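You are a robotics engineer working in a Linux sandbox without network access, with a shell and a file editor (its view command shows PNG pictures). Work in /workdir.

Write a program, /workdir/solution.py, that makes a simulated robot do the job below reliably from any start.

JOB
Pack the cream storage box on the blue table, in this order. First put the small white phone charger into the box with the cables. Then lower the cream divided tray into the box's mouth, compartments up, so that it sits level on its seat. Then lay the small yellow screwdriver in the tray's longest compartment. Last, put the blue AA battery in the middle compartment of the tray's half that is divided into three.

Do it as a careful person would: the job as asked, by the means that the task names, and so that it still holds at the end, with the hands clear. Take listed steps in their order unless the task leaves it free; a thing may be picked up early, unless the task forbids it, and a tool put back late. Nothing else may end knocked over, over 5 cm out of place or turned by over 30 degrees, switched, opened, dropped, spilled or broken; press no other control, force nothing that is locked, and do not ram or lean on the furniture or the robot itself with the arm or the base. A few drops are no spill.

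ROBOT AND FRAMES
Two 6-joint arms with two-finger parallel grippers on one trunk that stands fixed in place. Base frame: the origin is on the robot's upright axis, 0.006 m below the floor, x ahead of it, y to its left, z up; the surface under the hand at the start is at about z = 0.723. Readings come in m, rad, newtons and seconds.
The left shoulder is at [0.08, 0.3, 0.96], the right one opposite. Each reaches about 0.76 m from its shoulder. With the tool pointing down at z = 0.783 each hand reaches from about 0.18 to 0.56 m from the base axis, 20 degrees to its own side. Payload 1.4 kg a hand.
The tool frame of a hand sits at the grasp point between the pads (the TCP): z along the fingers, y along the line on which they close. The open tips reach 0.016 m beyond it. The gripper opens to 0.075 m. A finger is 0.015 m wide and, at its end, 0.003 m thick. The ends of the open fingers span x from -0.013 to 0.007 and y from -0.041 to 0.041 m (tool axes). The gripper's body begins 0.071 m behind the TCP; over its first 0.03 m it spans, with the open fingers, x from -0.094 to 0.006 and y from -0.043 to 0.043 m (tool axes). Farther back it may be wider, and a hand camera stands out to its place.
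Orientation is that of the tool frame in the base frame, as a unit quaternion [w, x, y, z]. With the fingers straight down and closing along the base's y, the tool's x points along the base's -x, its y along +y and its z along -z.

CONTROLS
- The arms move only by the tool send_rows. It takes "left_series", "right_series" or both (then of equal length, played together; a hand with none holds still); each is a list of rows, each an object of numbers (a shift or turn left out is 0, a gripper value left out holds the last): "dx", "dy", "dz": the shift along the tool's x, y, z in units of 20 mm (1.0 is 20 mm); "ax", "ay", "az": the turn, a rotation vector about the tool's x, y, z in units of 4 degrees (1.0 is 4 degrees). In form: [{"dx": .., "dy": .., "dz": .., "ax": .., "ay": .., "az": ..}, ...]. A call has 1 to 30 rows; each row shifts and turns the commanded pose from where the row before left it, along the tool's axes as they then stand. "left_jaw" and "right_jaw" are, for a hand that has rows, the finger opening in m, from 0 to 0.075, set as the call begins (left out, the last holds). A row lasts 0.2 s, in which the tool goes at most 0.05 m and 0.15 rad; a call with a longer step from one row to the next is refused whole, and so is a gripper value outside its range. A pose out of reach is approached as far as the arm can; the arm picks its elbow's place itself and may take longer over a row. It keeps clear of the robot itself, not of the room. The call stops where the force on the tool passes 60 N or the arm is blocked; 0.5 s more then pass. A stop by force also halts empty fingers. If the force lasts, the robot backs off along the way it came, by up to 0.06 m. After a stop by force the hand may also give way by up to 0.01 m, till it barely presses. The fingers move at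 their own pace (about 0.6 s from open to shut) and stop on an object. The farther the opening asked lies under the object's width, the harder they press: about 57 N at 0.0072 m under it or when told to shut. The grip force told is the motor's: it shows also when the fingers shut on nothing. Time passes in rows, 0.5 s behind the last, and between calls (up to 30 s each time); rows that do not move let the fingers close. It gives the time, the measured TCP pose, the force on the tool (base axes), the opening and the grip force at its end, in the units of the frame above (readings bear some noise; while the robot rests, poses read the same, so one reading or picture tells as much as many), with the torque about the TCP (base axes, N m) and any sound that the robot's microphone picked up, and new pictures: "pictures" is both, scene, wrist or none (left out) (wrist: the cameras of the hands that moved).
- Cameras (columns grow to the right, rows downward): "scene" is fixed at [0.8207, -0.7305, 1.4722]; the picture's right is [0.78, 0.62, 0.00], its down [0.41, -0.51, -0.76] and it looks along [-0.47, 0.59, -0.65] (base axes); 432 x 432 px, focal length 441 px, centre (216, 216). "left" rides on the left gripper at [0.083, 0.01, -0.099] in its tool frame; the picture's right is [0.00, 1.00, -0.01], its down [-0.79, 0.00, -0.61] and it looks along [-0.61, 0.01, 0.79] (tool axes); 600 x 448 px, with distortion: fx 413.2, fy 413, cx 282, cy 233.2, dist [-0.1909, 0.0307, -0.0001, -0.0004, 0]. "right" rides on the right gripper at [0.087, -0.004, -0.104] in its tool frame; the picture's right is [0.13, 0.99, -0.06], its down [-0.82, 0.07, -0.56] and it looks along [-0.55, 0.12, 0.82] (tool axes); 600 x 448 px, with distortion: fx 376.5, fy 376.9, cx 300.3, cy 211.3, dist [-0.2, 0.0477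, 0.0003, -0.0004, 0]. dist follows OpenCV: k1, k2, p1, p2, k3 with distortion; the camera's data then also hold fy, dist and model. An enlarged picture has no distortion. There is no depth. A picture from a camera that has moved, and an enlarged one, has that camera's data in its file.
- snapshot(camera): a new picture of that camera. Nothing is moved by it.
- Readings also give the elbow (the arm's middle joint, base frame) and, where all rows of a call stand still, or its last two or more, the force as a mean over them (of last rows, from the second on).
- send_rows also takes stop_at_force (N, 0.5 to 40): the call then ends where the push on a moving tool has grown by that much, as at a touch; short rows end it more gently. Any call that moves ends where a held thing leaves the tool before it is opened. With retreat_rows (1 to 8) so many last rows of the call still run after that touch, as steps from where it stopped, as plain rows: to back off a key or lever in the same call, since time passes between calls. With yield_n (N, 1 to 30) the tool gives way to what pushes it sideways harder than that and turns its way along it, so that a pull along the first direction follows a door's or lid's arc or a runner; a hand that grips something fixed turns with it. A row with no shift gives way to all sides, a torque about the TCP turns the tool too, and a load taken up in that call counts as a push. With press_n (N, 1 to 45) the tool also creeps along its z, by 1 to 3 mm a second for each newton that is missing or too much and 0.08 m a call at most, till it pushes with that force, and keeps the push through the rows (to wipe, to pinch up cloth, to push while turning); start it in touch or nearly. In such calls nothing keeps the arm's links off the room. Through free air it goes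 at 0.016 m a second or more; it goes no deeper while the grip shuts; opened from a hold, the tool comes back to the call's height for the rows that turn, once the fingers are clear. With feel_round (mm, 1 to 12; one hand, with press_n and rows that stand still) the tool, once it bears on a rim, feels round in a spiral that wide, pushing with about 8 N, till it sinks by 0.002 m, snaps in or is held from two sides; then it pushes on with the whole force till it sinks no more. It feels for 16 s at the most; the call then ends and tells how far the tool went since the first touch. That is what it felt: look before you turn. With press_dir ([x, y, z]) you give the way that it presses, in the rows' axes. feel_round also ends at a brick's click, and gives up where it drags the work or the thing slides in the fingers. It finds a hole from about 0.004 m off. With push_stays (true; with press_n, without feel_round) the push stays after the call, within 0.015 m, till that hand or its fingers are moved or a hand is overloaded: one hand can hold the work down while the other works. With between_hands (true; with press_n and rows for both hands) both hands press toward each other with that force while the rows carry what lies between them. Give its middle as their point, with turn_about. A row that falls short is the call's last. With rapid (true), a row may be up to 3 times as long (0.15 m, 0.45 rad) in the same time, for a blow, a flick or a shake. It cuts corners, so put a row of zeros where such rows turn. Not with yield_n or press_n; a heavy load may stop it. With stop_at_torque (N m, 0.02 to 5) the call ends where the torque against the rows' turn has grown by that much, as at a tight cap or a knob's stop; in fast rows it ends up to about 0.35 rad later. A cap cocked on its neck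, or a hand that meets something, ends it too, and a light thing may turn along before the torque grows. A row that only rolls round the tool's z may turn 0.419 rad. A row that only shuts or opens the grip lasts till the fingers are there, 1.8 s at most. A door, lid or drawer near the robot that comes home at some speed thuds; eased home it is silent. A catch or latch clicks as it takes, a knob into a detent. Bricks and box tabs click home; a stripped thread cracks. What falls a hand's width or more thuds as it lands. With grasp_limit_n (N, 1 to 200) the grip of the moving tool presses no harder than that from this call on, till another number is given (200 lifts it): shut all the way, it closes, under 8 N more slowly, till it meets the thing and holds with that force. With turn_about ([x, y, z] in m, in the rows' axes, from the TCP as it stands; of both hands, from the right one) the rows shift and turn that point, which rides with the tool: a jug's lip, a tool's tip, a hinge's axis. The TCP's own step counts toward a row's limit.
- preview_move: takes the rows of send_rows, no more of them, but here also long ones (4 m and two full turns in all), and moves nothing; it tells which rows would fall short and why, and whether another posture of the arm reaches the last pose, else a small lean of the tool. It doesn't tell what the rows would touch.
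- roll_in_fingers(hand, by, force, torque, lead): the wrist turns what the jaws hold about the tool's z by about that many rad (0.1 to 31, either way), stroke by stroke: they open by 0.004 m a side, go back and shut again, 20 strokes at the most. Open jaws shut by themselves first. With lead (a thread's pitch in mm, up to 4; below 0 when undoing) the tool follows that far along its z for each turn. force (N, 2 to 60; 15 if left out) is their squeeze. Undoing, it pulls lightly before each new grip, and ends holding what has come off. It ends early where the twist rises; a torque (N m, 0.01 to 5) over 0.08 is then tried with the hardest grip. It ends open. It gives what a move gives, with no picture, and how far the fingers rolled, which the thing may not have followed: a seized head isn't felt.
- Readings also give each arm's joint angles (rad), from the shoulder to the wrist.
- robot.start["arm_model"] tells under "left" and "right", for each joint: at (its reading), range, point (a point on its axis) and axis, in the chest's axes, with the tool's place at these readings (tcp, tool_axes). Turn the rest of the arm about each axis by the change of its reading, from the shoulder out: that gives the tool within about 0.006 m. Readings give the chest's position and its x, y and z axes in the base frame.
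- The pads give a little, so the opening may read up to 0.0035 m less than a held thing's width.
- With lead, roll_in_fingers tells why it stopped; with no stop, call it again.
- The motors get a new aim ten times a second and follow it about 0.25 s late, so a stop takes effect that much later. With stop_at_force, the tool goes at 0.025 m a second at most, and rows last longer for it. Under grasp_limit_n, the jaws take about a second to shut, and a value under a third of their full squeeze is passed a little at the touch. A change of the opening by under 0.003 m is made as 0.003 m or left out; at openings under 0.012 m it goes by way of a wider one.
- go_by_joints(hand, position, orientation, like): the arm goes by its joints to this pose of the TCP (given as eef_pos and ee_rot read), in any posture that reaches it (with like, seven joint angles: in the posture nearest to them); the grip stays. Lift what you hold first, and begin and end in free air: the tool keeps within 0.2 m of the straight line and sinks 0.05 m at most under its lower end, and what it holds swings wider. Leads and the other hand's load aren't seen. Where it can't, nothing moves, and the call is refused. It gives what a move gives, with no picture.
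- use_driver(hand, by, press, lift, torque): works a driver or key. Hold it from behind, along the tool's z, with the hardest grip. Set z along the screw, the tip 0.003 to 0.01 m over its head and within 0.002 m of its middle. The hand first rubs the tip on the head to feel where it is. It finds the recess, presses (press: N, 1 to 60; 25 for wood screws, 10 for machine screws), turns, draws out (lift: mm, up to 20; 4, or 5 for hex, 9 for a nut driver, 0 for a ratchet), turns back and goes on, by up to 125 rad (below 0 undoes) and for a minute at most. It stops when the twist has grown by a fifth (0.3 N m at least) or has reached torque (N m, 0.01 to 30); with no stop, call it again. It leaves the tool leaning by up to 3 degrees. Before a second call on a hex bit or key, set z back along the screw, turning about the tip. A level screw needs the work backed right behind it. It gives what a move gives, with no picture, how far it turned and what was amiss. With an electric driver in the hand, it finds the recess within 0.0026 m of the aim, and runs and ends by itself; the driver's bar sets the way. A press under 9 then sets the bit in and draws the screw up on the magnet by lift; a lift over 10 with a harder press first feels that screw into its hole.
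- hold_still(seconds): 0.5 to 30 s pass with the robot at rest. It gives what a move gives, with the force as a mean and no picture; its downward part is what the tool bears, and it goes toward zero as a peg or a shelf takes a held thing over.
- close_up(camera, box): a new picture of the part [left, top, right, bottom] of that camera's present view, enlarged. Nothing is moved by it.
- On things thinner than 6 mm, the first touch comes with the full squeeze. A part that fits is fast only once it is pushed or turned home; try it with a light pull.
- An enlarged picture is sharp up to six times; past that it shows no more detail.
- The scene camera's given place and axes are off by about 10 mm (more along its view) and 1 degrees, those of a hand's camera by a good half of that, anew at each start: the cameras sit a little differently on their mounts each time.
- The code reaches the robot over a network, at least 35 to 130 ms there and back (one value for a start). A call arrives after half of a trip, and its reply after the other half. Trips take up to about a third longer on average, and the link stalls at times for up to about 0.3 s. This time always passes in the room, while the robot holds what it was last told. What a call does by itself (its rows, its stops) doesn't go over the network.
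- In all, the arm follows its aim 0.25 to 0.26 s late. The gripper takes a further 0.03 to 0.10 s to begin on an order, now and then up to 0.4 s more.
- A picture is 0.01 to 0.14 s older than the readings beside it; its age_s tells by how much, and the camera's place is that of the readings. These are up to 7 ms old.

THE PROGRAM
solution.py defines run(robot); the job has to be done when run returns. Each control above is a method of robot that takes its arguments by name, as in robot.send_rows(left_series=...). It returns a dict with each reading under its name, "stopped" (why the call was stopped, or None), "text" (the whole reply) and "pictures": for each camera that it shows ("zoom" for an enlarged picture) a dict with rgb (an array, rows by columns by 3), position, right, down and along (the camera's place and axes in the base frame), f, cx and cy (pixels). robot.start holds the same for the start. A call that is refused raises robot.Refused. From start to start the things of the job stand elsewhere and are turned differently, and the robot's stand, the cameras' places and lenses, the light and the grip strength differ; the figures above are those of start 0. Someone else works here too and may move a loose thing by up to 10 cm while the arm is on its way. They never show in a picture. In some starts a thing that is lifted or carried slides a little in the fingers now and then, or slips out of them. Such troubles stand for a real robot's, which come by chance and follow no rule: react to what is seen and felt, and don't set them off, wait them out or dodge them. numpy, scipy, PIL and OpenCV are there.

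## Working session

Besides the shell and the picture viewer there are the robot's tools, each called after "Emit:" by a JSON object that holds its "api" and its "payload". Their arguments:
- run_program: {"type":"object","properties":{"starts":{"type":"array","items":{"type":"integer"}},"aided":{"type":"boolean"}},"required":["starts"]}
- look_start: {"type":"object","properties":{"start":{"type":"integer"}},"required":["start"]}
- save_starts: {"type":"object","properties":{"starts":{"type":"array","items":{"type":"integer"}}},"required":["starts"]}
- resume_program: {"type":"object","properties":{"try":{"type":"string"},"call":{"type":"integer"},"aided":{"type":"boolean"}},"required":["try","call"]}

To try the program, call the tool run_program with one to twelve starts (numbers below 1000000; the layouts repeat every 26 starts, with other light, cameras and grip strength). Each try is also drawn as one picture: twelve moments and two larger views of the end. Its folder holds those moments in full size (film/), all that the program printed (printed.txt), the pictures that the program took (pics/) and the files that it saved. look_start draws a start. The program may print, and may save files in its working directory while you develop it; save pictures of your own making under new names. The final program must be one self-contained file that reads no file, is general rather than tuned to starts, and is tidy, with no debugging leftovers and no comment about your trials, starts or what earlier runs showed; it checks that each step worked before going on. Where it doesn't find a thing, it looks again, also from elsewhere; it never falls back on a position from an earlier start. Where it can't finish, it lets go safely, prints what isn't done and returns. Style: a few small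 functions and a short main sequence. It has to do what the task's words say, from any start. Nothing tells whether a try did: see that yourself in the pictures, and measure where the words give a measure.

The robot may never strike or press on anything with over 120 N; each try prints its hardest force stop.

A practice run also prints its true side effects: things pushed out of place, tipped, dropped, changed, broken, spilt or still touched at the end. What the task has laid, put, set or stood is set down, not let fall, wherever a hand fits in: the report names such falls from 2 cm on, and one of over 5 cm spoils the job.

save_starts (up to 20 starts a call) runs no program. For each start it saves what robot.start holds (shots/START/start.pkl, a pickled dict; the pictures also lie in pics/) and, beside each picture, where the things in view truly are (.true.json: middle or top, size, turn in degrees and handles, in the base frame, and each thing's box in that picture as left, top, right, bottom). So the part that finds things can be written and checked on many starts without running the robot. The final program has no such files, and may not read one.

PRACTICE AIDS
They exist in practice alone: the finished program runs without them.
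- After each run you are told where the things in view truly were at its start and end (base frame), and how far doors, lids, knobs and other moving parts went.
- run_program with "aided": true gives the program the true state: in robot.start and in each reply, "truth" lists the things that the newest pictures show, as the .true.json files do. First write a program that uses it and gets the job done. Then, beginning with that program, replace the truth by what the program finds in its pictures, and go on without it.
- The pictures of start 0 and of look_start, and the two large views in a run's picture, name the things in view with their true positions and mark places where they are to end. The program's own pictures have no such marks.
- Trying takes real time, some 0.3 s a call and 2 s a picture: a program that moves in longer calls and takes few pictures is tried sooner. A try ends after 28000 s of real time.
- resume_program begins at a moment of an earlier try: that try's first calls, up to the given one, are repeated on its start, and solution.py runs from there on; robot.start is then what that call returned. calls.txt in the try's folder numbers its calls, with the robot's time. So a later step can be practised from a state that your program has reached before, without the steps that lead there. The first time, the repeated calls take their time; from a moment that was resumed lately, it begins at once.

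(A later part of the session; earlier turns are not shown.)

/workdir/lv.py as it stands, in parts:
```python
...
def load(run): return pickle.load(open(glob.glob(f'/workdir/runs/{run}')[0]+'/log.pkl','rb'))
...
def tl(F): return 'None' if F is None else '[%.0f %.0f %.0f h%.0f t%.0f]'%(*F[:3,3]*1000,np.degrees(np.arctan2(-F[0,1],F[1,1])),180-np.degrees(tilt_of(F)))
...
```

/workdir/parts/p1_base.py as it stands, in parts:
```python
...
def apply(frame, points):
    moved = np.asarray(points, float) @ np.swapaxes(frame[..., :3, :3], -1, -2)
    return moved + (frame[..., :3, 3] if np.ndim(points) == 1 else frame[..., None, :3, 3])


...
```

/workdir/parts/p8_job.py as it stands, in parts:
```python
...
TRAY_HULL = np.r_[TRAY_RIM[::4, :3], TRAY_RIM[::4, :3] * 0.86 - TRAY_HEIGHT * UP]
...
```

```bash
cd /workdir && cat parts/p1_base.py parts/p2_kin.py parts/p6_arm.py
```

```text
"""Packs the storage box: charger in, tray on its seat, screwdriver and battery in the tray.

The hands' cameras find the box and the tray by their edges and the small things by colour and shape; heights are
felt. The right hand moves the small things and watches while the left hand seats the tray. Each step is repeated
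until a picture shows that it is done.
"""
import itertools
import re

import cv2
import numpy as np
from numpy.linalg import inv, norm
from scipy import ndimage
from scipy.optimize import least_squares
from scipy.spatial.transform import Rotation

UP, SIX_WAYS = np.array([0.0, 0.0, 1.0]), np.r_[np.eye(3), -np.eye(3)]


class Setback(Exception):
    """A step has not gone as planned."""


# ---------------------------------------------------------------- poses (4 x 4 matrices, singly or in stacks)

def pose(position=(0, 0, 0), rotation=np.eye(3)):
    out = np.zeros(np.broadcast_shapes(np.shape(position)[:-1], np.shape(rotation)[:-2]) + (4, 4))
    out[..., :3, :3], out[..., :3, 3], out[..., 3, 3] = rotation, position, 1
    return out


def turn(axis, angle):
    i, j = {"x": (1, 2), "y": (2, 0), "z": (0, 1)}[axis]
    out = pose(np.zeros(np.shape(angle) + (3,)))
    out[..., i, i] = out[..., j, j] = np.cos(angle)
    out[..., j, i], out[..., i, j] = np.sin(angle), -np.sin(angle)
    return out


def vector(*parts):
    return np.stack(np.broadcast_arrays(*parts), -1).astype(float)


def twist(step):
    return pose(step[:3], Rotation.from_rotvec(step[3:]).as_matrix())


def rotvec(frame):
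    return Rotation.from_matrix(frame[..., :3, :3]).as_rotvec()


def steps_between(poses):
    """Shift and rotation vector from each pose to the next, in its own axes."""
    steps = inv(poses[:-1]) @ poses[1:]
    return np.c_[steps[:, :3, 3], rotvec(steps)]


def line(start, end):
    step = steps_between(np.array([start, end]))[0]
    return np.array([start @ twist(share * step) for share in np.linspace(0.1, 1, 10)])


def apart(first, second):
    """Distance and angle between two poses."""
    return norm(steps_between(np.array([first, second])).reshape(2, 3), axis=1)


def toward(start, end, most):
    """The pose that lies from start toward end by at most a distance and an angle."""
    share = np.minimum(most / (apart(start, end) + 1e-9), 1)
    return start @ twist(steps_between(np.array([start, end]))[0] * np.repeat(share, 3))


def apply(frame, points):
    moved = np.asarray(points, float) @ np.swapaxes(frame[..., :3, :3], -1, -2)
    return moved + (frame[..., :3, 3] if np.ndim(points) == 1 else frame[..., None, :3, 3])


def shifted(frame, offset):
    return pose(offset) @ frame


def raised(frame, height):
    return shifted(frame, vector(0, 0, height))


def yaw_of(frame):
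    return np.arctan2(frame[..., 1, 0], frame[..., 0, 0])


def tilt_of(frame):
    return np.arccos(np.clip(frame[..., 2, 2], -1, 1))


def levelled(frame):
    return pose(frame[:3, 3]) @ turn("z", yaw_of(frame))


def wrap(angle, period=2 * np.pi):
    return (angle + period / 2) % period - period / 2


def tool_pose(position, heading, lean=0.0, side=0.0):
    """Fingers down, the camera looking along the heading; lean tips them forward, side to the left."""
    return pose(position) @ turn("z", heading) @ turn("x", side) @ turn("y", np.pi - lean)


def shortfall(value, wanted):
    return np.maximum(wanted - value, 0)


def best_of(cost, low, high, count=2500):
    """Minimises a cost of rows of parameters by sampling ever closer round the best rows."""
    random = np.random.default_rng(0)
    pool = random.uniform(low, high, (count, len(low)))
    for spread in (0.12, 0.08, 0.05, 0.03, 0.015, 0.008):
        elite = pool[np.argsort(cost(*pool.T))[:max(count // 100, 4)]]
        near = np.repeat(elite, 20, axis=0)
        pool = np.r_[elite, np.clip(near + random.normal(0, spread, near.shape) * np.subtract(high, low), low, high)]
    costs = cost(*pool.T)
    return pool[costs.argmin()], costs.min()



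# ---------------------------------------------------------------- arm kinematics

UPPER_ARM, FOREARM, FOREARM_BEND, WRIST_LINK, SHOULDER_OFFSET = 0.264, 0.2522, 0.2402, 0.0741, 0.02
WRIST_IN_TOOL = np.array([-0.0443, 0.0, -0.166])
JOINT_LOW = np.array([-2.4, -1.2, 0.58, -1.515, -1.5, -2.04])  # the elbow stays well short of straight
JOINT_HIGH = np.array([2.4, 2.0, 2.8, 1.515, 1.5, 2.04])


def joints_for(root, tool):
    """Swing, shoulder, elbow, wrist pitch, wrist yaw and roll; past full stretch the elbow leaves its range."""
    x, y, z = np.moveaxis(apply(tool, WRIST_IN_TOOL) - root, -1, 0)
    swing = np.arctan2(y, x)
    local = turn("z", -swing) @ tool
    lean, side = np.arctan2(local[..., 0, 2], -local[..., 2, 2]), np.arcsin(np.clip(local[..., 1, 2], -1, 1))
    roll = yaw_of(turn("y", -np.pi) @ turn("x", -side) @ turn("y", lean) @ local)
    out, rise = np.hypot(x, y) - SHOULDER_OFFSET - WRIST_LINK * np.sin(lean), z + WRIST_LINK * np.cos(lean)
    cosine = (out ** 2 + rise ** 2 - UPPER_ARM ** 2 - FOREARM ** 2) / (2 * UPPER_ARM * FOREARM)
    bend = np.arccos(np.clip(cosine, -1, 1)) - 2 * shortfall(1, cosine)
    shoulder = np.arctan2(out, rise) - np.arctan2(FOREARM * np.sin(bend), UPPER_ARM + FOREARM * np.cos(bend))
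    elbow = bend + FOREARM_BEND
    return vector(swing, shoulder, elbow, np.pi - lean - shoulder - elbow, side, roll)


def chain_for(root, joints):
    """The tool pose for these joints, and the places of the forearm's middle and the two wrist motors."""
    swing, shoulder, elbow, pitch, side, roll = np.moveaxis(joints, -1, 0)
    upper = pose(root) @ turn("z", swing) @ pose([SHOULDER_OFFSET, 0, 0]) @ turn("y", shoulder)
    fore = upper @ pose(UPPER_ARM * UP) @ turn("y", elbow - FOREARM_BEND) @ pose(FOREARM * UP)
    wrist = fore @ turn("y", pitch + FOREARM_BEND) @ pose(WRIST_LINK * UP)
    places = np.stack([apply(fore, -FOREARM / 2 * UP), fore[..., :3, 3], apply(wrist, [-0.06, 0, 0])], -2)
    return wrist @ turn("x", -side) @ turn("z", roll) @ pose(-WRIST_IN_TOOL), places


def within_limits(joints):
    """The nearest joints that the arm can take; an overstretched arm keeps its direction."""
    excess = shortfall(joints[..., 2:3], JOINT_LOW[2])
    return np.clip(joints + excess * [0, -0.49, 1, -0.51, 0, 0], JOINT_LOW, JOINT_HIGH)


def strain(joints):
    """A cost that is small near a joint's limit and large past it."""
    slack = np.minimum(joints - JOINT_LOW, JOINT_HIGH - joints) * [1, 1, 0.5, 1, 1, 1]
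    return (60 * shortfall(slack, 0.13) ** 2 + 200 * shortfall(slack, 0.01)).sum(-1)


# ---------------------------------------------------------------- arms

WIDE_OPEN, HOVER = 0.075, 0.06
LEAD_RANGE = [-0.009, -0.009, -0.018, -0.05, -0.05, -0.05], [0.009, 0.009, 0.032, 0.05, 0.05, 0.05]
SHORT_ROW = re.compile(r"out of reach.*?rows? (\d+)(?:.*?short by ([\d.]+) m and ([\d.]+) rad)?")


class Arm:
    """One arm. Its poses are where the tool truly is: the motors' reading turned by the bend that its camera shows."""

    def __init__(self, robot, name, room):
        self.robot, self.name, self.room = robot, name, room
        self.root = np.r_[robot.start["arm_model"][name]["point"][0][:2], robot.start["chest position"][2]]
        self.bend, self.squint, self.mount, self.tilts = np.zeros(3), np.zeros(3), np.zeros(3), []
        self.other, self.view, self.correction, self.bound_for = None, None, None, []
        self.load, self.grip, self.taken_at = NOTHING, None, None
        self.lost_at, self.retakes = [], 0
        self.read(robot.start)
        self.command, self.jaw = self.reading, WIDE_OPEN
        view = View(robot.start["pictures"][name])
        view.frame = inv(self.reading) @ view.frame
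        gaze = view.rays([view.project(FINGERTIP * UP)[0], 0.34 * len(view.rgb)])
        self.eye, self.gaze, self.backdrops = view.eye, gaze / norm(gaze), [view.rgb.max(-1)]

    def read(self, reply):
        rotation = Rotation.from_quat(np.roll(reply[self.name + "_ee_rot"], -1)).as_matrix()
        self.reading = pose(reply[self.name + "_eef_pos"], rotation)
        self.opening, self.push = reply[self.name + "_opening"], reply[self.name + "_force"][2]

    def swing(self, tool):
        return turn("z", joints_for(self.root, tool)[..., 0])

    def bent(self, tool, sense=1):
        swing = self.swing(tool)
        turned = swing @ twist(np.r_[0, 0, 0, sense * self.bend]) @ inv(swing) @ tool
        return pose(tool[..., :3, 3], turned[..., :3, :3])

    @property
    def at(self):
        return self.bent(self.reading)

    @property
    def aim(self):
        return self.bent(self.command)

    @property
    def load_at(self):
        return self.at @ inv(self.grip)

    @property
    def pressing(self):
        """Over 1 where the hand is held up by more than the joints' friction can explain."""
        return max((self.at - self.aim)[2, 3] / 0.015, self.push / 8)

    def joints(self, tool):
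        return joints_for(self.root, self.bent(tool, -1))

    def level_by(self, frame):
        """Refines the arm's bend and the camera's squint from the frame just seen of something that is level."""
        effect = np.c_[self.swing(self.at)[:2, :3], self.at[:2, :3]]
        self.tilts.append(np.c_[effect, effect @ np.r_[self.bend, self.squint] + np.cross(frame[:3, 2], UP)[:2]])
        rows = np.vstack(self.tilts + [np.diag([0.1] * 3 + [0.4] * 3 + [0])])
        self.bend, self.squint = np.linalg.lstsq(rows[:, :6], rows[:, 6], rcond=None)[0].reshape(2, 3)
        note("level", np.degrees(self.bend), np.degrees(self.squint), self.mount * 1000)  #D

    def limbs(self, tool):
        """Centres of large balls that cover the forearm, the wrist and the hand."""
        places = chain_for(self.root, within_limits(self.joints(tool)))[1]
        return np.concatenate([places, apply(tool, ROUGH_HAND)], -2)

    def crowding(self, tool, opening, load, margin, headroom):
        """A cost of having the fingers or their load within margin of anything, or within headroom of the table."""
        reached, places = chain_for(self.root, within_limits(self.joints(tool)))
        tool, fine = self.bent(reached), np.r_[fingers(opening), load]
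        points = np.concatenate([apply(tool, np.r_[fine, HAND][:, :3]), places], -2)
        radii = np.r_[fine[:, 3], HAND[:, 3] + 0.006, [LIMB_RADIUS] * 3]
        others = self.other.limbs(np.array([self.other.at] + self.other.bound_for)).reshape(-1, 3)
        between = norm(self.limbs(tool)[..., None, :] - others, axis=-1).min(-1) - 2 * LIMB_RADIUS
        lacks = (shortfall(self.room.distance(points) - radii, margin), shortfall(between, 0.04),
                 shortfall(points[..., 2] - radii - self.room.table, headroom))
        return sum((lack ** 2).sum(-1) for lack in lacks) / 0.003 ** 2

    def effort(self, tool, opening, load=NOTHING):
        """A cost of coming down to a pose."""
        heights = np.arange(HOVER, max(self.room.box[2, 3] - tool[..., 2, 3].min(), HOVER) + 0.01, 0.035)
        way = np.array([tool, raised(tool, 0.03)] + [self.room.above(tool, height) for height in heights])
        return [1, 0, 0.1] @ strain(self.joints(way[:3])) + self.crowding(way, opening, load, 0.007, 0).max(0)

    def follow(self, route, pace):
        """Goes along a chain of poses, as far as the joints allow, at most pace metres a row."""
        joints = np.r_[[joints_for(self.root, self.command)], within_limits(self.joints(route))]
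        steps = steps_between(chain_for(self.root, joints)[0])
        run = np.r_[0, np.cumsum(np.maximum(norm(steps[:, :3], axis=1), norm(steps[:, 3:], axis=1) / 3) + 1e-9)]
        share = np.linspace(0, 1, int(1.5 * run[-1] / pace) + 2)
        marks = share ** 2 * (3 - 2 * share) * run[-1]
        poses = chain_for(self.root, np.column_stack([np.interp(marks, run, angles) for angles in joints.T]))[0]
        for first in range(0, len(poses) - 1, 30):
            self.send(poses[first:first + 31])

    def send(self, poses, **options):
        rows = [dict(zip(("dx", "dy", "dz", "ax", "ay", "az"), step.tolist()))
                for step in steps_between(poses) / np.repeat([0.02, np.radians(4)], 3)]
        reply = self.robot.send_rows(**{self.name + "_series": rows, self.name + "_jaw": self.jaw}, **options)
        self.read(reply)
        self.command = self.reading if reply["stopped"] else poses[-1]
        short = SHORT_ROW.search(reply["text"])
        if short and not reply["stopped"]:
            row, *lack = map(float, short.groups(default=1))
            self.command = toward(poses[int(row)], self.reading, lack)
        note("move", self.name, len(rows), self.at, self.aim, self.opening, reply)  #D
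        if len(self.load) and self.opening < 0.0005:
            self.load, self.lost_at, self.retakes = NOTHING, [self.load_at[:2, 3]], 4
            raise Setback("it slipped out of the fingers")
        if reply["stopped"] or short:
            raise Setback(f"the {self.name} arm did not get there: {reply['stopped'] or 'out of reach'}")
        return reply

    def move(self, target, pace=0.02):
        self.follow(line(self.aim, target), pace)

    def steer(self, target):
        """Moves so that the tool itself gets to the target, though it trails its command."""
        lead = np.clip(np.r_[(self.aim - self.at)[:3, 3], rotvec(inv(self.at) @ self.aim)], *LEAD_RANGE)
        self.move(shifted(target, lead[:3]) @ twist(np.r_[0, 0, 0, lead[3:]]), 0.014)

    def travel(self, target):
        """Goes up, across and down, as high as it takes to pass everything."""
        self.correction, self.bound_for = None, []
        if all(apart(self.aim, target) < [0.025, 0.2]):
            return self.move(target)
        joints = np.linspace(self.joints(self.aim), within_limits(self.joints(target)), 16)
        across = self.bent(chain_for(self.root, joints)[0])
        levels = np.arange(0.65, 1.25, 0.015)
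        routes = raised(across, shortfall(across[:, 2, 3], levels[:, None]))
        costs = self.crowding(routes, self.opening, self.load, 0.03, 0.05) + 0.02 * strain(self.joints(routes))
        route = routes[(costs.max(1) + 30 * levels).argmin()]
        self.follow(np.r_[line(self.aim, route[0]), route, line(route[-1], target)], 0.035 if len(self.load) else 0.045)

    def lower(self, target, before, beyond):
        """Feels its way down from before above the target to beyond below it; tells whether it was held up."""
        self.steer(raised(target, min(before, (self.at - target)[2, 3])))
        light_touch = self.aim
        for _ in range(25):
            height = (self.at - target)[2, 3]
            if height < 0.002 - beyond:
                return False
            self.steer(raised(target, max(height - 0.006, -beyond)))
            stuck = (self.at - target)[2, 3] > height - 0.0015
            light_touch = light_touch if stuck else raised(self.aim, -0.002)
            if self.pressing > (1 if stuck else 1.4):
                self.move(light_touch)
                return True
        raise Setback(f"the {self.name} hand does not get down")

    def set_jaw(self, opening):
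        self.jaw = float(opening)
        self.send(np.array([self.command] * 5))

    def grasp(self, grip, balls, widths):
        """Shuts the fingers on a thing that is made of balls; grip is the tool's pose in the thing's frame."""
        self.set_jaw(0)
        if not widths[0] < self.opening < widths[1]:
            raise Setback("the fingers missed it")
        self.load, self.grip, self.taken_at = held(balls, grip), grip, self.at
        self.lost_at, self.retakes = [], 0

    def let_go(self):
        self.load = NOTHING
        if not self.jaw:
            self.set_jaw(max(self.opening + 0.011, 0.02))
        self.move(self.room.above(self.at, HOVER))
        self.jaw = WIDE_OPEN

    def look(self):
        """A picture from the hand's camera, with both arms and the load marked as unusable."""
        reply = self.send(np.array([self.command] * 2), pictures="wrist")
        view = self.view = View(reply["pictures"][self.name])
        if len(self.backdrops) < 4 and self.opening > WIDE_OPEN - 0.001:
            self.backdrops.append(view.rgb.max(-1))
            error, misfit = mount_error(view, self.reading, self.opening, cv2.blur(np.max(self.backdrops, 0), (3, 3)))
            if misfit < 8 and norm(error) < 0.025:
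                self.mount = error
        squint = pose(FINGERTIP * UP) @ twist(np.r_[0, 0, 0, self.squint]) @ pose(-FINGERTIP * UP)
        view.frame = self.at @ squint @ pose(self.mount) @ inv(self.reading) @ view.frame
        for outer in np.split(fingers(self.opening), 2):
            view.hide(self.at, np.r_[outer, outer * [1, 0, 1, 1] + [0, np.sign(outer[0, 1]) * self.opening / 2, 0, 0]])
        view.hide(self.at, FINGER_RAIL)
        view.hide(self.at, self.load)
        if self.correction is not None:
            view.frame = self.correction @ view.frame
        view.hide(self.other.at, np.r_[fingers(self.other.opening), HAND])
        note("look", self.name, view, self.at, self.mount, self.bend, reply.get("truth"))  #D
        return view
```

```bash
cd /workdir && python lv.py 028_start237 pics 124 144 154 165 171 177 && cat parts/p7_look.py parts/p4_model.py
```

```text
# ---------------------------------------------------------------- looking for things

SLANTS = [(0.15, 0, -1), (0.6, 0.4, -1), (0.6, -0.4, -1)]
TABLE_SPOTS = [(0.45, -0.33), (0.66, -0.33), (0.33, -0.17), (0.37, -0.52)]
BOX_SPOTS, TRAY_SPOTS = [(0.5, -0.07), (0.5, -0.25), (0.5, 0.1)], [(0.5, 0.3), (0.4, 0.45), (0.6, 0.2), (0.4, 0.15)]
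HALF_TURN, YAWS = turn("z", np.pi), np.radians(np.arange(0, 360, 6))


def look_at(arm, point, distance, slant=SLANTS[0], headings=(-2.2, 2.2)):
    """Takes the hand's camera to where it sees a point from about that distance and direction."""
    def tool_for(heading, lean, side, reach):
        return tool_pose(point, heading, lean, side) @ pose(-arm.eye - np.multiply.outer(reach, arm.gaze))

    def cost(*values):
        tool = tool_for(*values)
        astray = norm(tool[..., :3, :3] @ arm.gaze - slant / norm(slant), axis=-1)
        detour = norm(arm.joints(tool) - arm.joints(arm.aim), axis=-1)
        return (strain(arm.joints(tool)) + arm.crowding(tool, arm.opening, arm.load, 0.035, 0.07)
                + (astray / 0.35) ** 2 + ((values[3] - distance) / 0.04) ** 2 + 0.3 * detour ** 2)

    arm.travel(tool_for(*best_of(cost, [headings[0], -0.6, -0.8, 0.22], [headings[1], 1.0, 0.8, 0.6], 1200)[0]))
    return arm.look()


def guesses_in(view, model, planes, extent, yaws):
    """The most promising guesses (frame, scale) in some planes, each given with a scale."""
    found = [guess for plane, scale in planes for guess in search_edges(view, model, plane, extent, scale, yaws)]
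    return [guess[1:] for guess in sorted(found, key=lambda guess: -guess[0])[:10]]


def best_fit(view, model, guesses):
    """Of the fits that start from guesses (frame, scale), the one that explains most edges, with its scale."""
    def best(starts):
        fits = [fit_edges(view, model, frame, scale) + (scale,) for frame, scale in starts]
        return max(fits, key=lambda fit: (fit[1] - 0.45) * fit[2])

    rough, _, _, scale = best((frame @ flip, scale) for frame, scale in guesses for flip in (np.eye(4), HALF_TURN))
    nudges = [*pose(0.008 * SIX_WAYS), np.eye(4)]
    return best((rough @ flip @ nudge, scale) for nudge in nudges for flip in (np.eye(4), HALF_TURN))


def sight(view, model, guess, scale):
    """The frame of the box or tray near a guess, or None if the picture does not show it well."""
    rises, tilts = (-0.02, 0, 0.02), [(0, 0), (0.18, 0), (-0.18, 0), (0, 0.18), (0, -0.18)]
    near = [(guess @ twist([0, 0, rise, *tilt, 0]), scale) for rise in rises for tilt in tilts]
    far = [(pose(guess[:3, 3] + rise * UP), scale) for rise in rises]
    frame, match, seen, _ = best_fit(view, model, [(guess, scale)] + guesses_in(view, model, far, 0.15, YAWS)
                                     + guesses_in(view, model, near, 0.05, np.radians([-8, -4, 0, 4, 8])))
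    if model is BOX_EDGES and apart(guess, frame)[1] > np.pi / 2:
        frame = frame @ HALF_TURN
    note("sight", "box" if model is BOX_EDGES else "tray", frame, match, seen, scale, guess, len(model))  #D
    return frame if match > 0.7 and seen > 0.25 else None


def locate(arm, model, guesses, from_here=True):
    """Finds the box or tray again near one of the guesses, looking from several sides if need be."""
    views = ((look_at(arm, guess[:3, 3], 0.33 + 0.04 * k, slant + 0.15 * k * arm.room.variation), guess)
             for k, slant in enumerate(SLANTS) for guess in guesses)
    for view, guess in itertools.chain([(arm.look(), guesses[0])] if from_here else [], views):
        frame = sight(view, model, guess, arm.room.scale)
        if frame is not None:
            return frame
    raise Setback(f"the {'box' if model is BOX_EDGES else 'tray'} is not in sight")


def discover(arm, model, height, spots):
    """Finds the box or tray and its scale. Its rim is level, which also tells how the arm is bent."""
    for slant, spot in itertools.product(SLANTS, spots):
        point, scales = np.r_[spot, height] + 0.06 * arm.room.variation, []
        for distance, side in ((0.42, -1), (0.34, -1), (0.34, 1), (0.38, -1), (0.38, 1)):
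            view = look_at(arm, point, distance, slant, sorted([0.9 * side, 2.2 * side]))
            planes = [(pose(np.r_[point[:2], height * scale]), scale) for scale in np.arange(SMALLEST, LARGEST, 0.02)]
            frame, match, seen, tried = best_fit(view, model, guesses_in(view, model, planes, 0.22, YAWS))
            note("sight", "box" if model is BOX_EDGES else "tray", frame, match, seen, tried, pose(point))  #D
            if match < 0.75 or tilt_of(frame) > 0.2:
                break
            point = frame[:3, 3]
            if seen > 0.55:
                arm.level_by(frame)
                scales.append(view.eye[2] / (height + apply(inv(frame), view.eye)[2] / tried))
                point = view.eye + (point - view.eye) * scales[-1] / tried
            if len(scales) == 3:
                return pose(point) @ turn("z", yaw_of(frame)), np.mean(scales[1:])
    raise Setback(f"the {'box' if model is BOX_EDGES else 'tray'} is not in sight")


def within(frame, point, half_x, half_y):
    return bool((np.abs(apply(inv(frame), point)[:2]) < [half_x, half_y]).all())


def spot_thing(view, room, thing, centre):
    """The misfit and frame of the best match for a small thing, on the table round a centre or where it belongs."""
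    s, last = room.scale, room.places.get(thing, np.full((4, 4), np.nan))
    on_table = find_thing(view, thing, np.r_[centre[:2], room.table], 0.3, yaw_of(last), True)
    found = [(misfit - 0.7 * within(last, frame[:3, 3], 0.03, 0.03), frame) for misfit, frame in on_table
             if not within(room.box, frame[:3, 3], 0.11 * s, 0.075 * s)]
    if thing in room.places:
        floor = room.box[:3, 3] + (CABLES if thing is CHARGER else FLANGE + TRAY_FLOOR) * s * UP
        found += [(misfit - 3, frame) for misfit, frame in find_thing(view, thing, floor, 0.16, yaw_of(last), False)
                  if within(room.box, frame[:3, 3], 0.11 * s, 0.08 * s)]
    note("thing", thing.name, sorted(found, key=lambda candidate: candidate[0])[:3])  #D
    return min(found + [(np.inf, last)], key=lambda candidate: candidate[0])


def seek(arm, thing, from_here=False):
    """Finds a small thing: where it was last, else on this side of the table, in the box, or at a doubtful match."""
    room = arm.room
    spots = [room.places[thing][:3, 3]] if thing in room.places else []
    spots += [np.r_[spot, room.table] for spot in arm.lost_at]
    spots += [np.r_[spot, room.table] + 0.06 * room.variation for spot in TABLE_SPOTS] + [room.box[:3, 3]]
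    views = ((look_at(arm, spot, 0.33, slant), spot, worst)
             for slant, worst in ((SLANTS[0], 2.9), (SLANTS[1 + room.setbacks % 2], 3.5)) for spot in spots)
    for view, spot, worst in itertools.chain([(arm.look(), spots[0], 2.9)] if from_here else [], views):
        matches = {each: spot_thing(view, room, each, spot)
                   for each in (CHARGER, SCREWDRIVER, BATTERY) if each is thing or each not in room.places}
        room.places.update({each: frame for each, (misfit, frame) in matches.items() if misfit < worst})
        misfit, frame = matches[thing]
        if misfit < worst:
            return frame
        if misfit < 6 and len(spots) < 11 and norm(spots - frame[:3, 3], axis=1).min() > 0.04:
            spots.append(frame[:3, 3])
    raise Setback(f"the {thing.name} is not in sight")


def approach(arm, frame, plan, find, height=HOVER):
    """Hovers over the pose planned for a thing, until a fresh look shows that the thing has stayed put."""
    target = plan(frame)
    arm.travel(arm.room.above(target, height))
    for _ in range(5):
        seen = find(frame)
        (shift, angle), ray = apart(frame, seen), seen[:3, 3] - arm.view.eye
        across_view = norm(np.cross((seen - frame)[:3, 3], ray)) / norm(ray)
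        target, frame = plan(seen) if shift > 0.025 or angle > 0.25 else seen @ inv(frame) @ target, seen
        arm.travel(arm.room.above(target, height))
        if across_view < 0.012 and shift < 0.025 and angle < 0.16:
            return target, frame
    raise Setback("it does not stay in one place")


# ---------------------------------------------------------------- box and tray, found by their edges

def edges_of(outline, height, lip=0.0):
    """Rows of (point, direction to the bright side, depth of the lip) round an outline that is bright on its left."""
    loop = np.r_[outline, outline[:1]] @ [1, 1j]
    run = np.r_[0, np.cumsum(np.abs(np.diff(loop)))]
    here, ahead = (np.interp(np.arange(0.0025, run[-1], 0.005) + lead, run, loop) for lead in (0, 1e-5))
    left = 1j * (ahead - here) / 1e-5
    return vector(here.real, here.imag, height, left.real, left.imag, 0, lip)


def rounded(half_x, half_y, radius, notch=0.0, notch_width=1.0):
    """A rounded rectangle, anticlockwise, with a notch in the middle of each short side."""
    arc, dip = np.linspace(0, np.pi / 2, 9), np.linspace(0, 0.03, 11)
    quarter = np.r_[np.c_[half_x - notch * np.exp(-(dip / notch_width) ** 2), dip],
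                    np.c_[half_x - radius + radius * np.cos(arc), half_y - radius + radius * np.sin(arc)]]
    half = np.r_[quarter, (quarter * [-1, 1])[:0:-1]]
    return np.r_[half, -half]


def strip(x0, y0, x1, y1):
    return [(x0, y0), (x1, y0), (x1, y1), (x0, y1)]


# Proportions at scale 1. The frame of the box or tray is in the middle of its rim, x along the long side.
TABLE_HEIGHT, BOX_HEIGHT, TRAY_HEIGHT, FLANGE = 0.75, 0.16, 0.04, 0.004
CROSS_WALL, HALF_WALL, WALL_TOP, TRAY_FLOOR, CABLES = -0.0403, 0.057, -0.004, -0.037, -0.08
SMALLEST, LARGEST = 0.9, 1.1
BOX_RIM = edges_of(rounded(0.132, 0.096, 0.032), 0)
TRAY_RIM = edges_of(rounded(0.1253, 0.0903, 0.031, 0.0142, 0.0122), 0, lip=0.0032)
TRAY_WALLS = np.r_[edges_of(rounded(0.1176, 0.0822, 0.0266, 0.0143, 0.0157)[::-1], 0),
                   edges_of(strip(-0.098, -0.0012, -0.025, 0.0012), WALL_TOP),
                   edges_of(strip(0.042, -0.0012, 0.098, 0.0012), WALL_TOP),
                   edges_of(strip(CROSS_WALL - 0.0012, -0.075, CROSS_WALL + 0.0012, 0.075), WALL_TOP),
                   edges_of(strip(HALF_WALL - 0.0012, 0.005, HALF_WALL + 0.0012, 0.075), WALL_TOP),
                   edges_of(strip(-0.0203, -0.0052, 0.0395, 0.0052), 0)]
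BOX_EDGES = np.r_[BOX_RIM, edges_of(rounded(0.121, 0.085, 0.024)[::-1], 0)]
TRAY_EDGES = np.r_[TRAY_RIM, TRAY_WALLS]
SEATED_EDGES = np.r_[BOX_RIM - [0, 0, FLANGE, 0, 0, 0, 0], TRAY_WALLS]


def find_edges(view, model, frame, scale, reach):
    """For each model point: the picture's nearest clear edge, its normal, its clarity, and whether it is in view."""
    points = apply(frame, model[:, :3] * scale)
    inward = model[:, 3:6] @ frame[:3, :3].T
    pixels = view.project(points)
    along = view.project(points + 1e-3 * np.cross(inward, frame[:3, 2])) - pixels
    normals = along[:, ::-1] * [1, -1] / (norm(along, axis=1, keepdims=True) + 1e-9)
    span = np.maximum(reach * view.focal[0] / norm(points - view.eye, axis=1), 1.5)[:, None]
    steps = np.arange(-np.ceil(span.max()) - 2, np.ceil(span.max()) + 2.1, 0.5)
    lines = pixels[:, None] + normals[:, None] * steps[:, None]
    usable = ndimage.minimum_filter1d(sample(view.usable, lines), 5) > 0.99
    slope = ndimage.gaussian_filter1d(sample(view.tone, lines), 1.2, order=1) * 2 * usable
    peaks = (slope >= ndimage.maximum_filter1d(slope, 5)) & (np.abs(steps) <= span)
    merit = np.tanh(slope / 0.05) * peaks * (1 - 0.5 * (steps / span) ** 2)
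    rows, best = np.arange(len(model)), merit.argmax(1).clip(1, len(steps) - 2)
    low, mid, high = (slope[rows, best + k] for k in (-1, 0, 1))
    offset = steps[best] + np.clip(0.25 * (high - low) / np.maximum(2 * mid - low - high, 1e-6), -0.5, 0.5)
    clarity = np.clip((mid - 0.008) / 0.025, 0, 1) * (merit[rows, best] > 0)
    burnt_out = (sample(view.rgb, pixels - 2.5 * normals)[0].min(-1) > 235) & (clarity < 1)
    return pixels + normals * offset[:, None], normals, clarity, usable[:, len(steps) // 2] & ~burnt_out


def fit_edges(view, model, frame, scale, reaches=(0.012, 0.008, 0.005, 0.003, 0.002)):
    """Moves a model onto the picture's edges: its frame, the share of it that matches and the share in view."""
    stiffness, model = np.array([20, 20, 20, 8, 8, 2]), model.copy()
    lip_shows = ((apply(inv(frame), view.eye) - model[:, :3] * scale) * model[:, 3:6]).sum(1) < 0
    model[:, 2] -= lip_shows * model[:, 6]
    for reach in reaches:
        found, normals, clarity, _ = find_edges(view, model, frame, scale, reach)
        width = max(0.3 * reach * view.focal[0] / norm(frame[:3, 3] - view.eye), 0.6)

        def misses(step):
            return ((view.project(apply(frame @ twist(step), model[:, :3] * scale)) - found) * normals).sum(1)

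        step, start = np.zeros(6), misses(np.zeros(6))
        slopes = np.column_stack([(misses(1e-4 * unit) - start) / 1e-4 for unit in np.eye(6)])
        for spread in (3, 2, 1.5, 1, 1, 1):
            weighted = slopes.T * clarity / (1 + ((start + slopes @ step) / (width * spread)) ** 2) ** 2
            step = np.linalg.solve(weighted @ slopes + np.diag((stiffness * width) ** 2), -weighted @ start)
        frame = frame @ twist(step)
    _, _, clarity, seen = find_edges(view, model, frame, scale, 0.001)
    return frame, clarity[seen].sum() / max(seen.sum(), 1), seen.mean()


def search_edges(view, model, plane, extent, scale, yaws):
    """Guesses (score, frame, scale) for where in a plane, round its origin, the model matches the picture's edges."""
    step, border = 0.003 * scale, 56
    pixels = view.project(level_grid(plane, extent + border * step, extent + border * step, step))
    tone, usable = sample(view.tone, pixels), cv2.erode(sample(view.usable, pixels), np.ones((3, 3)))
    slope = cv2.Sobel(tone, -1, 1, 0) + 1j * cv2.Sobel(tone, -1, 0, 1)
    strength = np.tanh(np.abs(slope) / 0.6) ** 2
    maps = [cv2.dilate(strength * np.cos(np.angle(slope) - way).clip(0) ** 6, np.ones((3, 3))) * usable
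            + 0.35 * (1 - usable) for way in np.float32(np.arange(16) * np.pi / 8)]
    size, guesses = len(tone) - 2 * border, []
    for yaw in yaws:
        cells = np.rint(apply(turn("z", yaw), model[::3, :3] * scale)[:, :2] / step).astype(int) + border
        ways = np.rint((np.arctan2(model[::3, 4], model[::3, 3]) + yaw) * 8 / np.pi).astype(int) % 16
        score = sum(maps[way][y:y + size, x:x + size] for (x, y), way in zip(cells, ways))
        _, best, _, cell = cv2.minMaxLoc(cv2.blur(score, (3, 3)))
        guesses.append((best, plane @ pose(np.r_[np.array(cell) * step - extent, 0]) @ turn("z", yaw), scale))
    return sorted(guesses, key=lambda guess: -guess[0])[:4]
```

View /workdir/v/a.png

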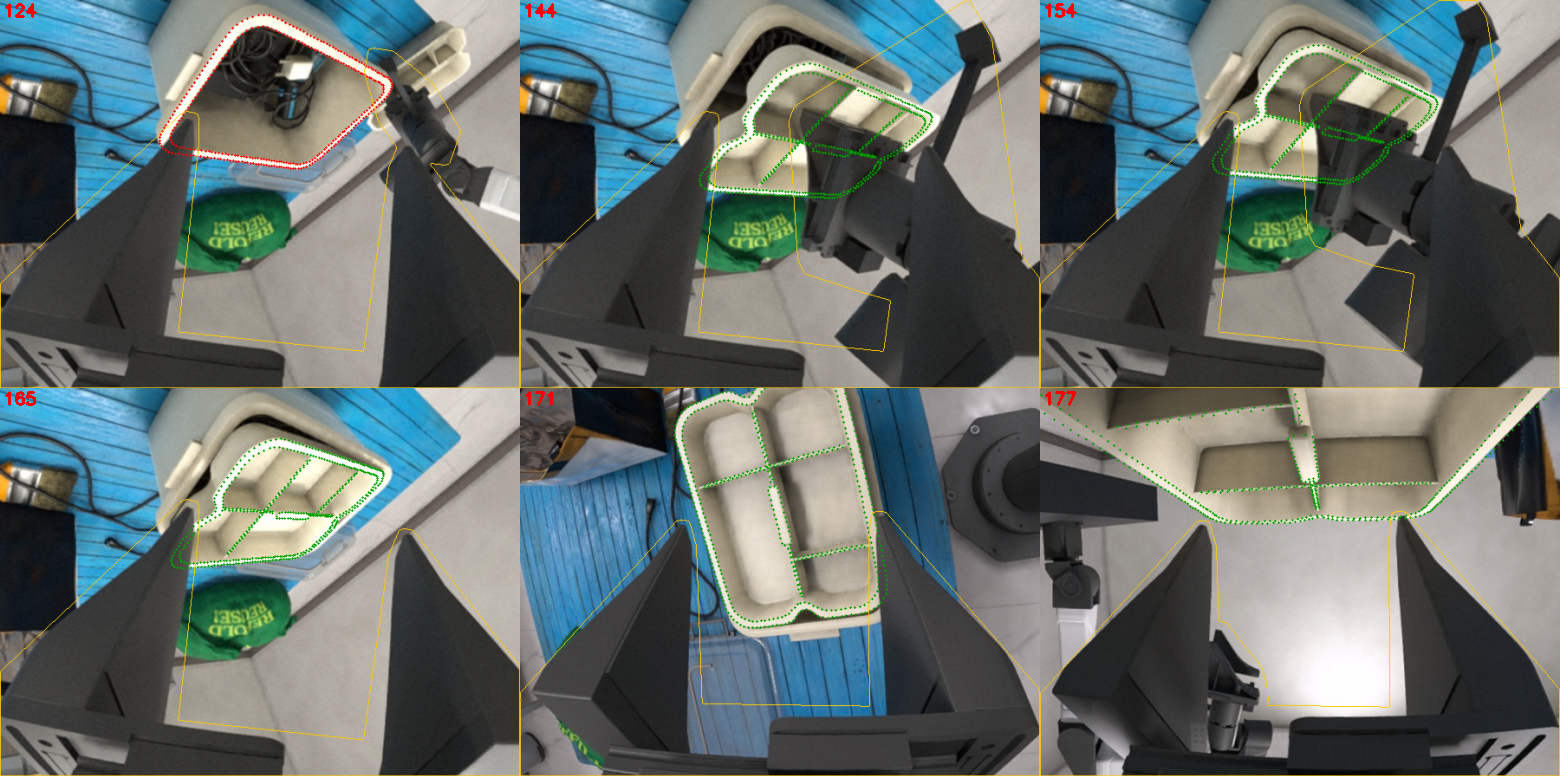

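```bash
cd /workdir && cat parts/p5_room.py && cat > t28.py <<'E'
"""height of the tray over its seat at release, in logged runs"""
from lv import *
import os
for r in sorted(glob.glob('runs/02[1-9]_*')+glob.glob('runs/03*_*')):
    if not os.path.exists(r+'/log.pkl'): continue
    N=load(r[5:]); at=None; last=None; o=[]
    for i,n in enumerate(N):
        if n[0]=='move' and n[1]=='left':
            if last is not None and n[5]>0.016:
                F=last[0]@inv(last[2])@at@inv(last[1])@last[2]
                off=np.abs(apply(F,TRAY_HULL)-TRAY_HULL)
                o.append('lined z%.0f -> mid(%.0f %.0f %.0f) max%.0f lag%.0f'%(last[0][2,3]*1000,*F[:3,3]*1000,off.max()*1000,lag*1000)); last=None
            at=n[3]; lag=(n[3]-n[4])[2,3]
        if n[0]=='sight': tray=n[2]
        if n[0]=='lined': last=(n[2],at,tray)
        if n[0]=='seated': o.append('SEAT%.0f..%.0f'%(n[2]*1000,n[3]*1000))
        if n[0]=='grasp' and n[1]=='tray': g=tl(n[2]); o+= [] if g in o else [g]
    print(r[5:],' '.join(o))
E
python t28.py
```

```text
# ---------------------------------------------------------------- free space

def outline_distance(points, half_x, half_y, radius):
    x, y = np.abs(points[..., 0]) - half_x + radius, np.abs(points[..., 1]) - half_y + radius
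    return corner_distance(x, y) - radius


def corner_distance(a, b):
    """Signed distance to the region where both a and b are below zero."""
    return np.hypot(np.maximum(a, 0), np.maximum(b, 0)) + np.minimum(np.maximum(a, b), 0)


def box_distance(local, berth):
    """The box is a tapering wall with a lip round its mouth and a grip at each end; outside it is given a berth."""
    z = local[..., 2]
    inner = outline_distance(local, 0.121, 0.085, 0.028) - 0.09 * np.minimum(z, 0)
    lip = np.minimum(inner - 0.011, outline_distance(local, 0.142, 0.04, 0.005))
    return np.minimum(corner_distance(np.maximum(-inner, inner - 0.003 - berth), z),
                      corner_distance(np.maximum(-inner, lip - berth), np.abs(z + 0.018) - 0.018))


def tray_distance(local):
    x, y, z = np.moveaxis(local, -1, 0)
    taper = 0.3 * np.clip(-z, 0, TRAY_HEIGHT)
    inner = outline_distance(local, 0.117 - taper - 0.014 * np.exp(-(y / 0.016) ** 2), 0.082 - taper, 0.026)
    walls = np.minimum(np.minimum(np.abs(y), np.abs(x - CROSS_WALL)), np.hypot(x - HALF_WALL, np.minimum(y, 0)))
    handle = corner_distance(np.abs(x - 0.01) - 0.03, np.hypot(y, z + 0.003) - 0.0055)
    return np.min([corner_distance(np.abs(inner - 0.004) - 0.004, z), handle,
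                   corner_distance(np.maximum(walls - 0.001, inner), z - WALL_TOP)], axis=0)


class Room:
    """What is known of the workplace: its scale, the table's height, and where things were last seen."""

    def __init__(self):
        self.scale, self.table, self.berth, self.setbacks = LARGEST, TABLE_HEIGHT * LARGEST, 0.005, 0
        self.box, self.tray, self.places, self.failed_grips = None, None, {}, []

    @property
    def variation(self):
        """A level offset of up to 1 that changes with each setback, so that no search is like the last."""
        return np.sin(self.setbacks * np.array([1.7, 2.6, 0]))

    def on_table(self, frame):
        return frame[2, 3] < self.table + 0.035

    def distance(self, points):
        """From each point to the robot's shoulder plate or the walls of the box and tray, whichever is nearest."""
        if self.box is None:
            return points[..., 2] - self.table - BOX_HEIGHT * self.scale
        nearest = corner_distance(points[..., 0] - 0.125, points[..., 2] - 0.9)
        for frame, measure in ((self.box, lambda local: box_distance(local, self.berth)), (self.tray, tray_distance)):
            if frame is not None:
                nearest = np.minimum(nearest, measure(apply(inv(frame), points) / self.scale) * self.scale)
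        return nearest

    def above(self, tool, height):
        """The pose from which to come down to another: over it, and out from under the box's lip."""
        local, core = apply(inv(self.box), tool[..., :3, 3]), np.array([0.1, 0.064, 1]) * self.scale
        away = (local - np.clip(local, -core, core)) @ self.box[:3, :3].T
        gap = norm(away, axis=-1, keepdims=True) + 0.001
        sidestep = np.clip(0.12 - gap, 0, 0.03) * (tool[..., 2, 3:] < self.table + 0.045)
        return shifted(tool, height * UP + away / gap * sidestep)


# Parts of the hand as balls: rows of x, y, z and radius in the tool frame.
NOTHING = np.zeros((0, 4))
HAND = np.array([(x, y, -0.081, 0.01) for x in np.linspace(-0.086, -0.002, 5) for y in np.linspace(-0.037, 0.037, 4)]
                + [(-0.044, 0, z, 0.036) for z in (-0.115, -0.14, -0.17)] + [(-0.08, 0, -0.11, 0.02)]
                + [(x, 0, -0.108, 0.011) for x in (0.01, 0.03, 0.05, 0.07)] + [(0.089, 0, -0.109, 0.021)])
ROUGH_HAND = np.array([(-0.01, 0, -0.02), (-0.06, 0, -0.07), (-0.044, 0, -0.13), (0.06, 0, -0.11)])
FINGER_RAIL = np.array([(x, y, z, 0) for x in (-0.094, 0) for y in np.linspace(-0.09, 0.09, 7) for z in (-0.066, -0.1)])
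FINGERTIP, LIMB_RADIUS = 0.016, 0.055


def fingers(opening):
    """The outlines of both fingers' outer faces."""
    z = np.r_[np.linspace(-0.064, FINGERTIP, 19), FINGERTIP, np.linspace(FINGERTIP, -0.064, 12)]
    x = np.r_[np.interp(z[:19], [-0.064, -0.04, -0.008, FINGERTIP], [-0.085, -0.05, -0.018, -0.005]), 0, [0.006] * 12]
    y = opening / 2 + np.interp(z, [-0.064, -0.02, FINGERTIP], [0.028, 0.012, 0.003])
    return np.r_[vector(x, y, z, 0), vector(x, -y, z, 0)]


def held(balls, grip):
    """A thing's balls in the tool frame, where grip is the tool's pose in the thing's frame."""
    return np.c_[apply(inv(grip), balls[:, :3]), balls[:, 3]]


def lowest(tool, balls):
    return (apply(tool, balls[:, :3])[..., 2] - balls[:, 3]).min(-1)
021_start54 [58 27 -16 h-90 t30] lined z15 -> mid(-1 -2 -1) max3 lag-1 SEAT-1..0
021_start55 [-38 24 -13 h-90 t35] lined z24 -> mid(-2 -4 24) max28 lag25 [53 31 -13 h-90 t20] lined z22 -> mid(-0 1 -1) max1 lag3 SEAT-0..2
021_start56 [2 0 -12 h-0 t10] lined z20 -> mid(-1 -0 3) max3 lag6 SEAT1..1
021_start57 [60 28 -17 h-90 t30] lined z18 -> mid(0 -1 1) max2 lag-9 SEAT1..2
021_start58 [24 0 -14 h180 t35] lined z22 -> mid(-2 0 -1) max2 lag6 SEAT-2..0
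021_start59 [-42 -49 -17 h90 t45] lined z10 -> mid(-1 -1 2) max3 lag-17 SEAT1..2
021_start60 [-42 -28 -17 h90 t20] lined z17 -> mid(1 1 -2) max3 lag-2 SEAT-0..1
021_start61 [-38 -24 -13 h90 t25] lined z23 -> mid(-0 1 -0) max2 lag4 SEAT-1..2
021_start62 [-41 27 -16 h-90 t25] lined z22 -> mid(0 2 -1) max2 lag3 [-41 34 -16 h-90 t25] lined z19 -> mid(-1 1 0) max1 lag9 SEAT-1..1
021_start63 [-39 -24 -13 h90 t45] lined z22 -> mid(1 1 2) max3 lag3 SEAT-0..1
021_start64 [-42 -28 -17 h90 t45] lined z18 -> mid(0 0 2) max3 lag-4 SEAT1..2
021_start65 [3 0 -14 h-0 t5] lined z19 -> mid(1 0 1) max2 lag2 SEAT-1..1
022_start66 [3 0 -13 h180 t5] lined z16 -> mid(-0 -0 -0) max2 lag4 SEAT-0..2
022_start67 [-39 -25 -14 h90 t25] lined z17 -> mid(1 1 -0) max2 lag11 SEAT-1..2
022_start68 [2 0 -13 h180 t30] lined z17 -> mid(-2 1 -0) max2 lag10 SEAT-0..1
022_start69 [55 25 -14 h-90 t30] lined z22 -> mid(-1 -2 -2) max3 lag2 SEAT0..1
022_start70 [-43 -28 -17 h90 t35] lined z21 -> mid(1 -1 0) max2 lag5 SEAT0..2
022_start71 [-42 -28 -17 h90 t40] [59 28 -17 h90 t30] lined z17 -> mid(0 -1 0) max1 lag-5 SEAT-0..0
022_start72 [-39 -24 -13 h90 t25] lined z18 -> mid(0 1 -2) max4 lag4 SEAT-1..1
022_start73 [10 0 -13 h180 t20] SEAT-121..-120 [3 0 -13 h180 t20] lined z19 -> mid(0 1 0) max2 lag-3 SEAT0..1
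022_start74 [3 0 -14 h180 t20] lined z23 -> mid(-1 1 -0) max3 lag10 SEAT-0..1
022_start75 [-67 0 -17 h-0 t30] lined z15 -> mid(-0 -1 4) max6 lag-8 SEAT2..3
022_start85 [-42 -49 -17 h90 t45] lined z19 -> mid(0 1 -1) max2 lag5 SEAT-0..2
022_start89 [-39 -24 -13 h90 t45] lined z22 -> mid(-2 3 -6) max9 lag7 SEAT-14..-3 lined z22 -> mid(1 0 1) max2 lag8 SEAT0..2
024_start111 [-42 -56 -17 h90 t45] lined z17 -> mid(1 1 -1) max2 lag-3 SEAT0..2
024_start115 [-39 -24 -13 h90 t45] lined z12 -> mid(1 2 -2) max3 lag2 SEAT0..3
024_start116 [-42 -35 -17 h90 t45] lined z16 -> mid(0 1 0) max2 lag-2 SEAT-1..1
024_start137 [-42 -49 -17 h90 t45] lined z24 -> mid(1 0 0) max1 lag8 SEAT-0..2
024_start163 [-42 -49 -17 h90 t45] lined z11 -> mid(-0 2 -2) max3 lag-4 SEAT-1..1
024_start80 [58 27 -16 h-90 t30] lined z18 -> mid(0 -1 -0) max2 lag8 SEAT0..1
024_start83 [60 28 -17 h-90 t35] lined z19 -> mid(1 -1 -0) max2 lag1 SEAT2..3
024_start90 [-42 -35 -17 h90 t45] lined z20 -> mid(-0 1 -2) max2 lag21 SEAT-0..2
025_start208 
025_start209 [9 0 -13 h-0 t15] lined z25 -> mid(1 -1 -0) max1 lag8 SEAT1..1
025_start210 [59 27 -16 h-90 t30] lined z18 -> mid(-0 -1 0) max3 lag6 SEAT-1..1
025_start211 [-38 24 -13 h-90 t35] lined z23 -> mid(-2 -2 24) max27 lag7 SEAT-3..-1
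025_start212 [-5 0 -12 h-0 t10] lined z19 -> mid(0 -1 1) max2 lag8 SEAT1..4
025_start213 [60 28 -17 h-90 t35] lined z18 -> mid(0 -0 0) max2 lag-2 SEAT-0..1
025_start214 [24 0 -14 h180 t35] lined z17 -> mid(-2 -0 -0) max2 lag6 SEAT-1..1
025_start215 [-42 -49 -17 h90 t45] lined z17 -> mid(1 2 -2) max4 lag5 SEAT-1..0
025_start216 [-42 -28 -17 h90 t25] lined z19 -> mid(-0 1 -1) max3 lag1 SEAT-0..1
025_start217 [-38 -24 -13 h90 t25] lined z19 -> mid(0 1 -0) max1 lag7 SEAT-0..2
025_start218 [-41 27 -16 h-90 t25] lined z14 -> mid(-1 0 -1) max2 lag0 SEAT0..1
025_start219 [-39 -24 -14 h90 t45] lined z21 -> mid(2 1 1) max2 lag-0 SEAT0..2
026_start208 [55 24 -13 h-90 t30] lined z22 -> mid(0 -0 -1) max2 lag3 SEAT-6..-3
026_start220 [-42 -35 -17 h90 t45] lined z19 -> mid(1 -0 -0) max2 lag-4 SEAT-1..2
026_start221 [3 0 -14 h-0 t5] [-4 0 -14 h180 t5] lined z17 -> mid(1 0 0) max1 lag6 SEAT1..2
026_start222 [3 0 -13 h180 t5] lined z20 -> mid(2 -1 -0) max2 lag10 SEAT-0..3
026_start223 [-39 -25 -14 h90 t30] lined z16 -> mid(0 1 2) max4 lag7 SEAT-1..1
026_start224 [-5 0 -13 h-0 t30] SEAT-118..-116 [9 0 -13 h180 t30] lined z14 -> mid(-1 -0 -0) max2 lag2 SEAT-2..-1
026_start225 [55 25 -14 h-90 t35] lined z19 -> mid(-1 -2 0) max3 lag9 SEAT0..2
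026_start226 [-43 -28 -17 h90 t35] lined z19 -> mid(0 0 -1) max2 lag-2 SEAT-1..1
026_start227 [-42 -28 -17 h90 t40] lined z16 -> mid(-1 0 -0) max2 lag13 SEAT-1..-0
026_start228 [-39 -24 -14 h90 t25] lined z23 -> mid(1 1 -0) max3 lag6 SEAT0..1
026_start229 [3 0 -14 h180 t25] lined z23 -> mid(0 0 0) max1 lag4 SEAT1..2
026_start230 [10 0 -14 h180 t20] lined z18 -> mid(-0 0 0) max1 lag2 SEAT-2..-0
028_start237 [-38 24 -13 h-90 t35] lined z26 -> mid(-5 -8 23) max30 lag24 SEAT-4..39 [59 0 -13 h180 t45] [59 0 -13 h180 t40] [59 0 -13 h180 t35] [2 0 -13 h180 t35] lined z26 -> mid(-1 -0 1) max2 lag-7 SEAT-1..1
028_start243 [-38 -24 -13 h90 t25] lined z19 -> mid(0 0 4) max5 lag8 SEAT-0..1
028_start244 [-41 27 -16 h-90 t25] lined z16 -> mid(-1 -2 -2) max4 lag4 SEAT0..2
028_start245 [-39 -24 -13 h90 t45] lined z18 -> mid(1 -0 -2) max3 lag2 SEAT-0..1
028_start246 [-42 -35 -17 h90 t45] lined z16 -> mid(-0 -1 0) max1 lag-11 SEAT-0..2
028_start247 [3 0 -14 h-0 t5] lined z17 -> mid(0 -1 -1) max1 lag8 SEAT-0..1
028_start248 [3 0 -13 h180 t5] lined z24 -> mid(1 -0 -0) max2 lag1 SEAT0..2
028_start249 [-39 -25 -14 h90 t30] lined z21 -> mid(1 1 1) max2 lag7 SEAT-0..1
028_start250 [9 0 -13 h180 t30] lined z15 -> mid(-1 1 -0) max2 lag8 SEAT-1..1
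028_start251 [55 25 -14 h-90 t35] lined z15 -> mid(-1 0 -1) max2 lag5 SEAT-0..1
028_start252 [-43 -28 -17 h90 t35] lined z18 -> mid(0 -0 -1) max2 lag3 SEAT-0..2
028_start253 [-42 -28 -17 h90 t40] lined z17 -> mid(-1 1 1) max2 lag-2 SEAT1..2
```

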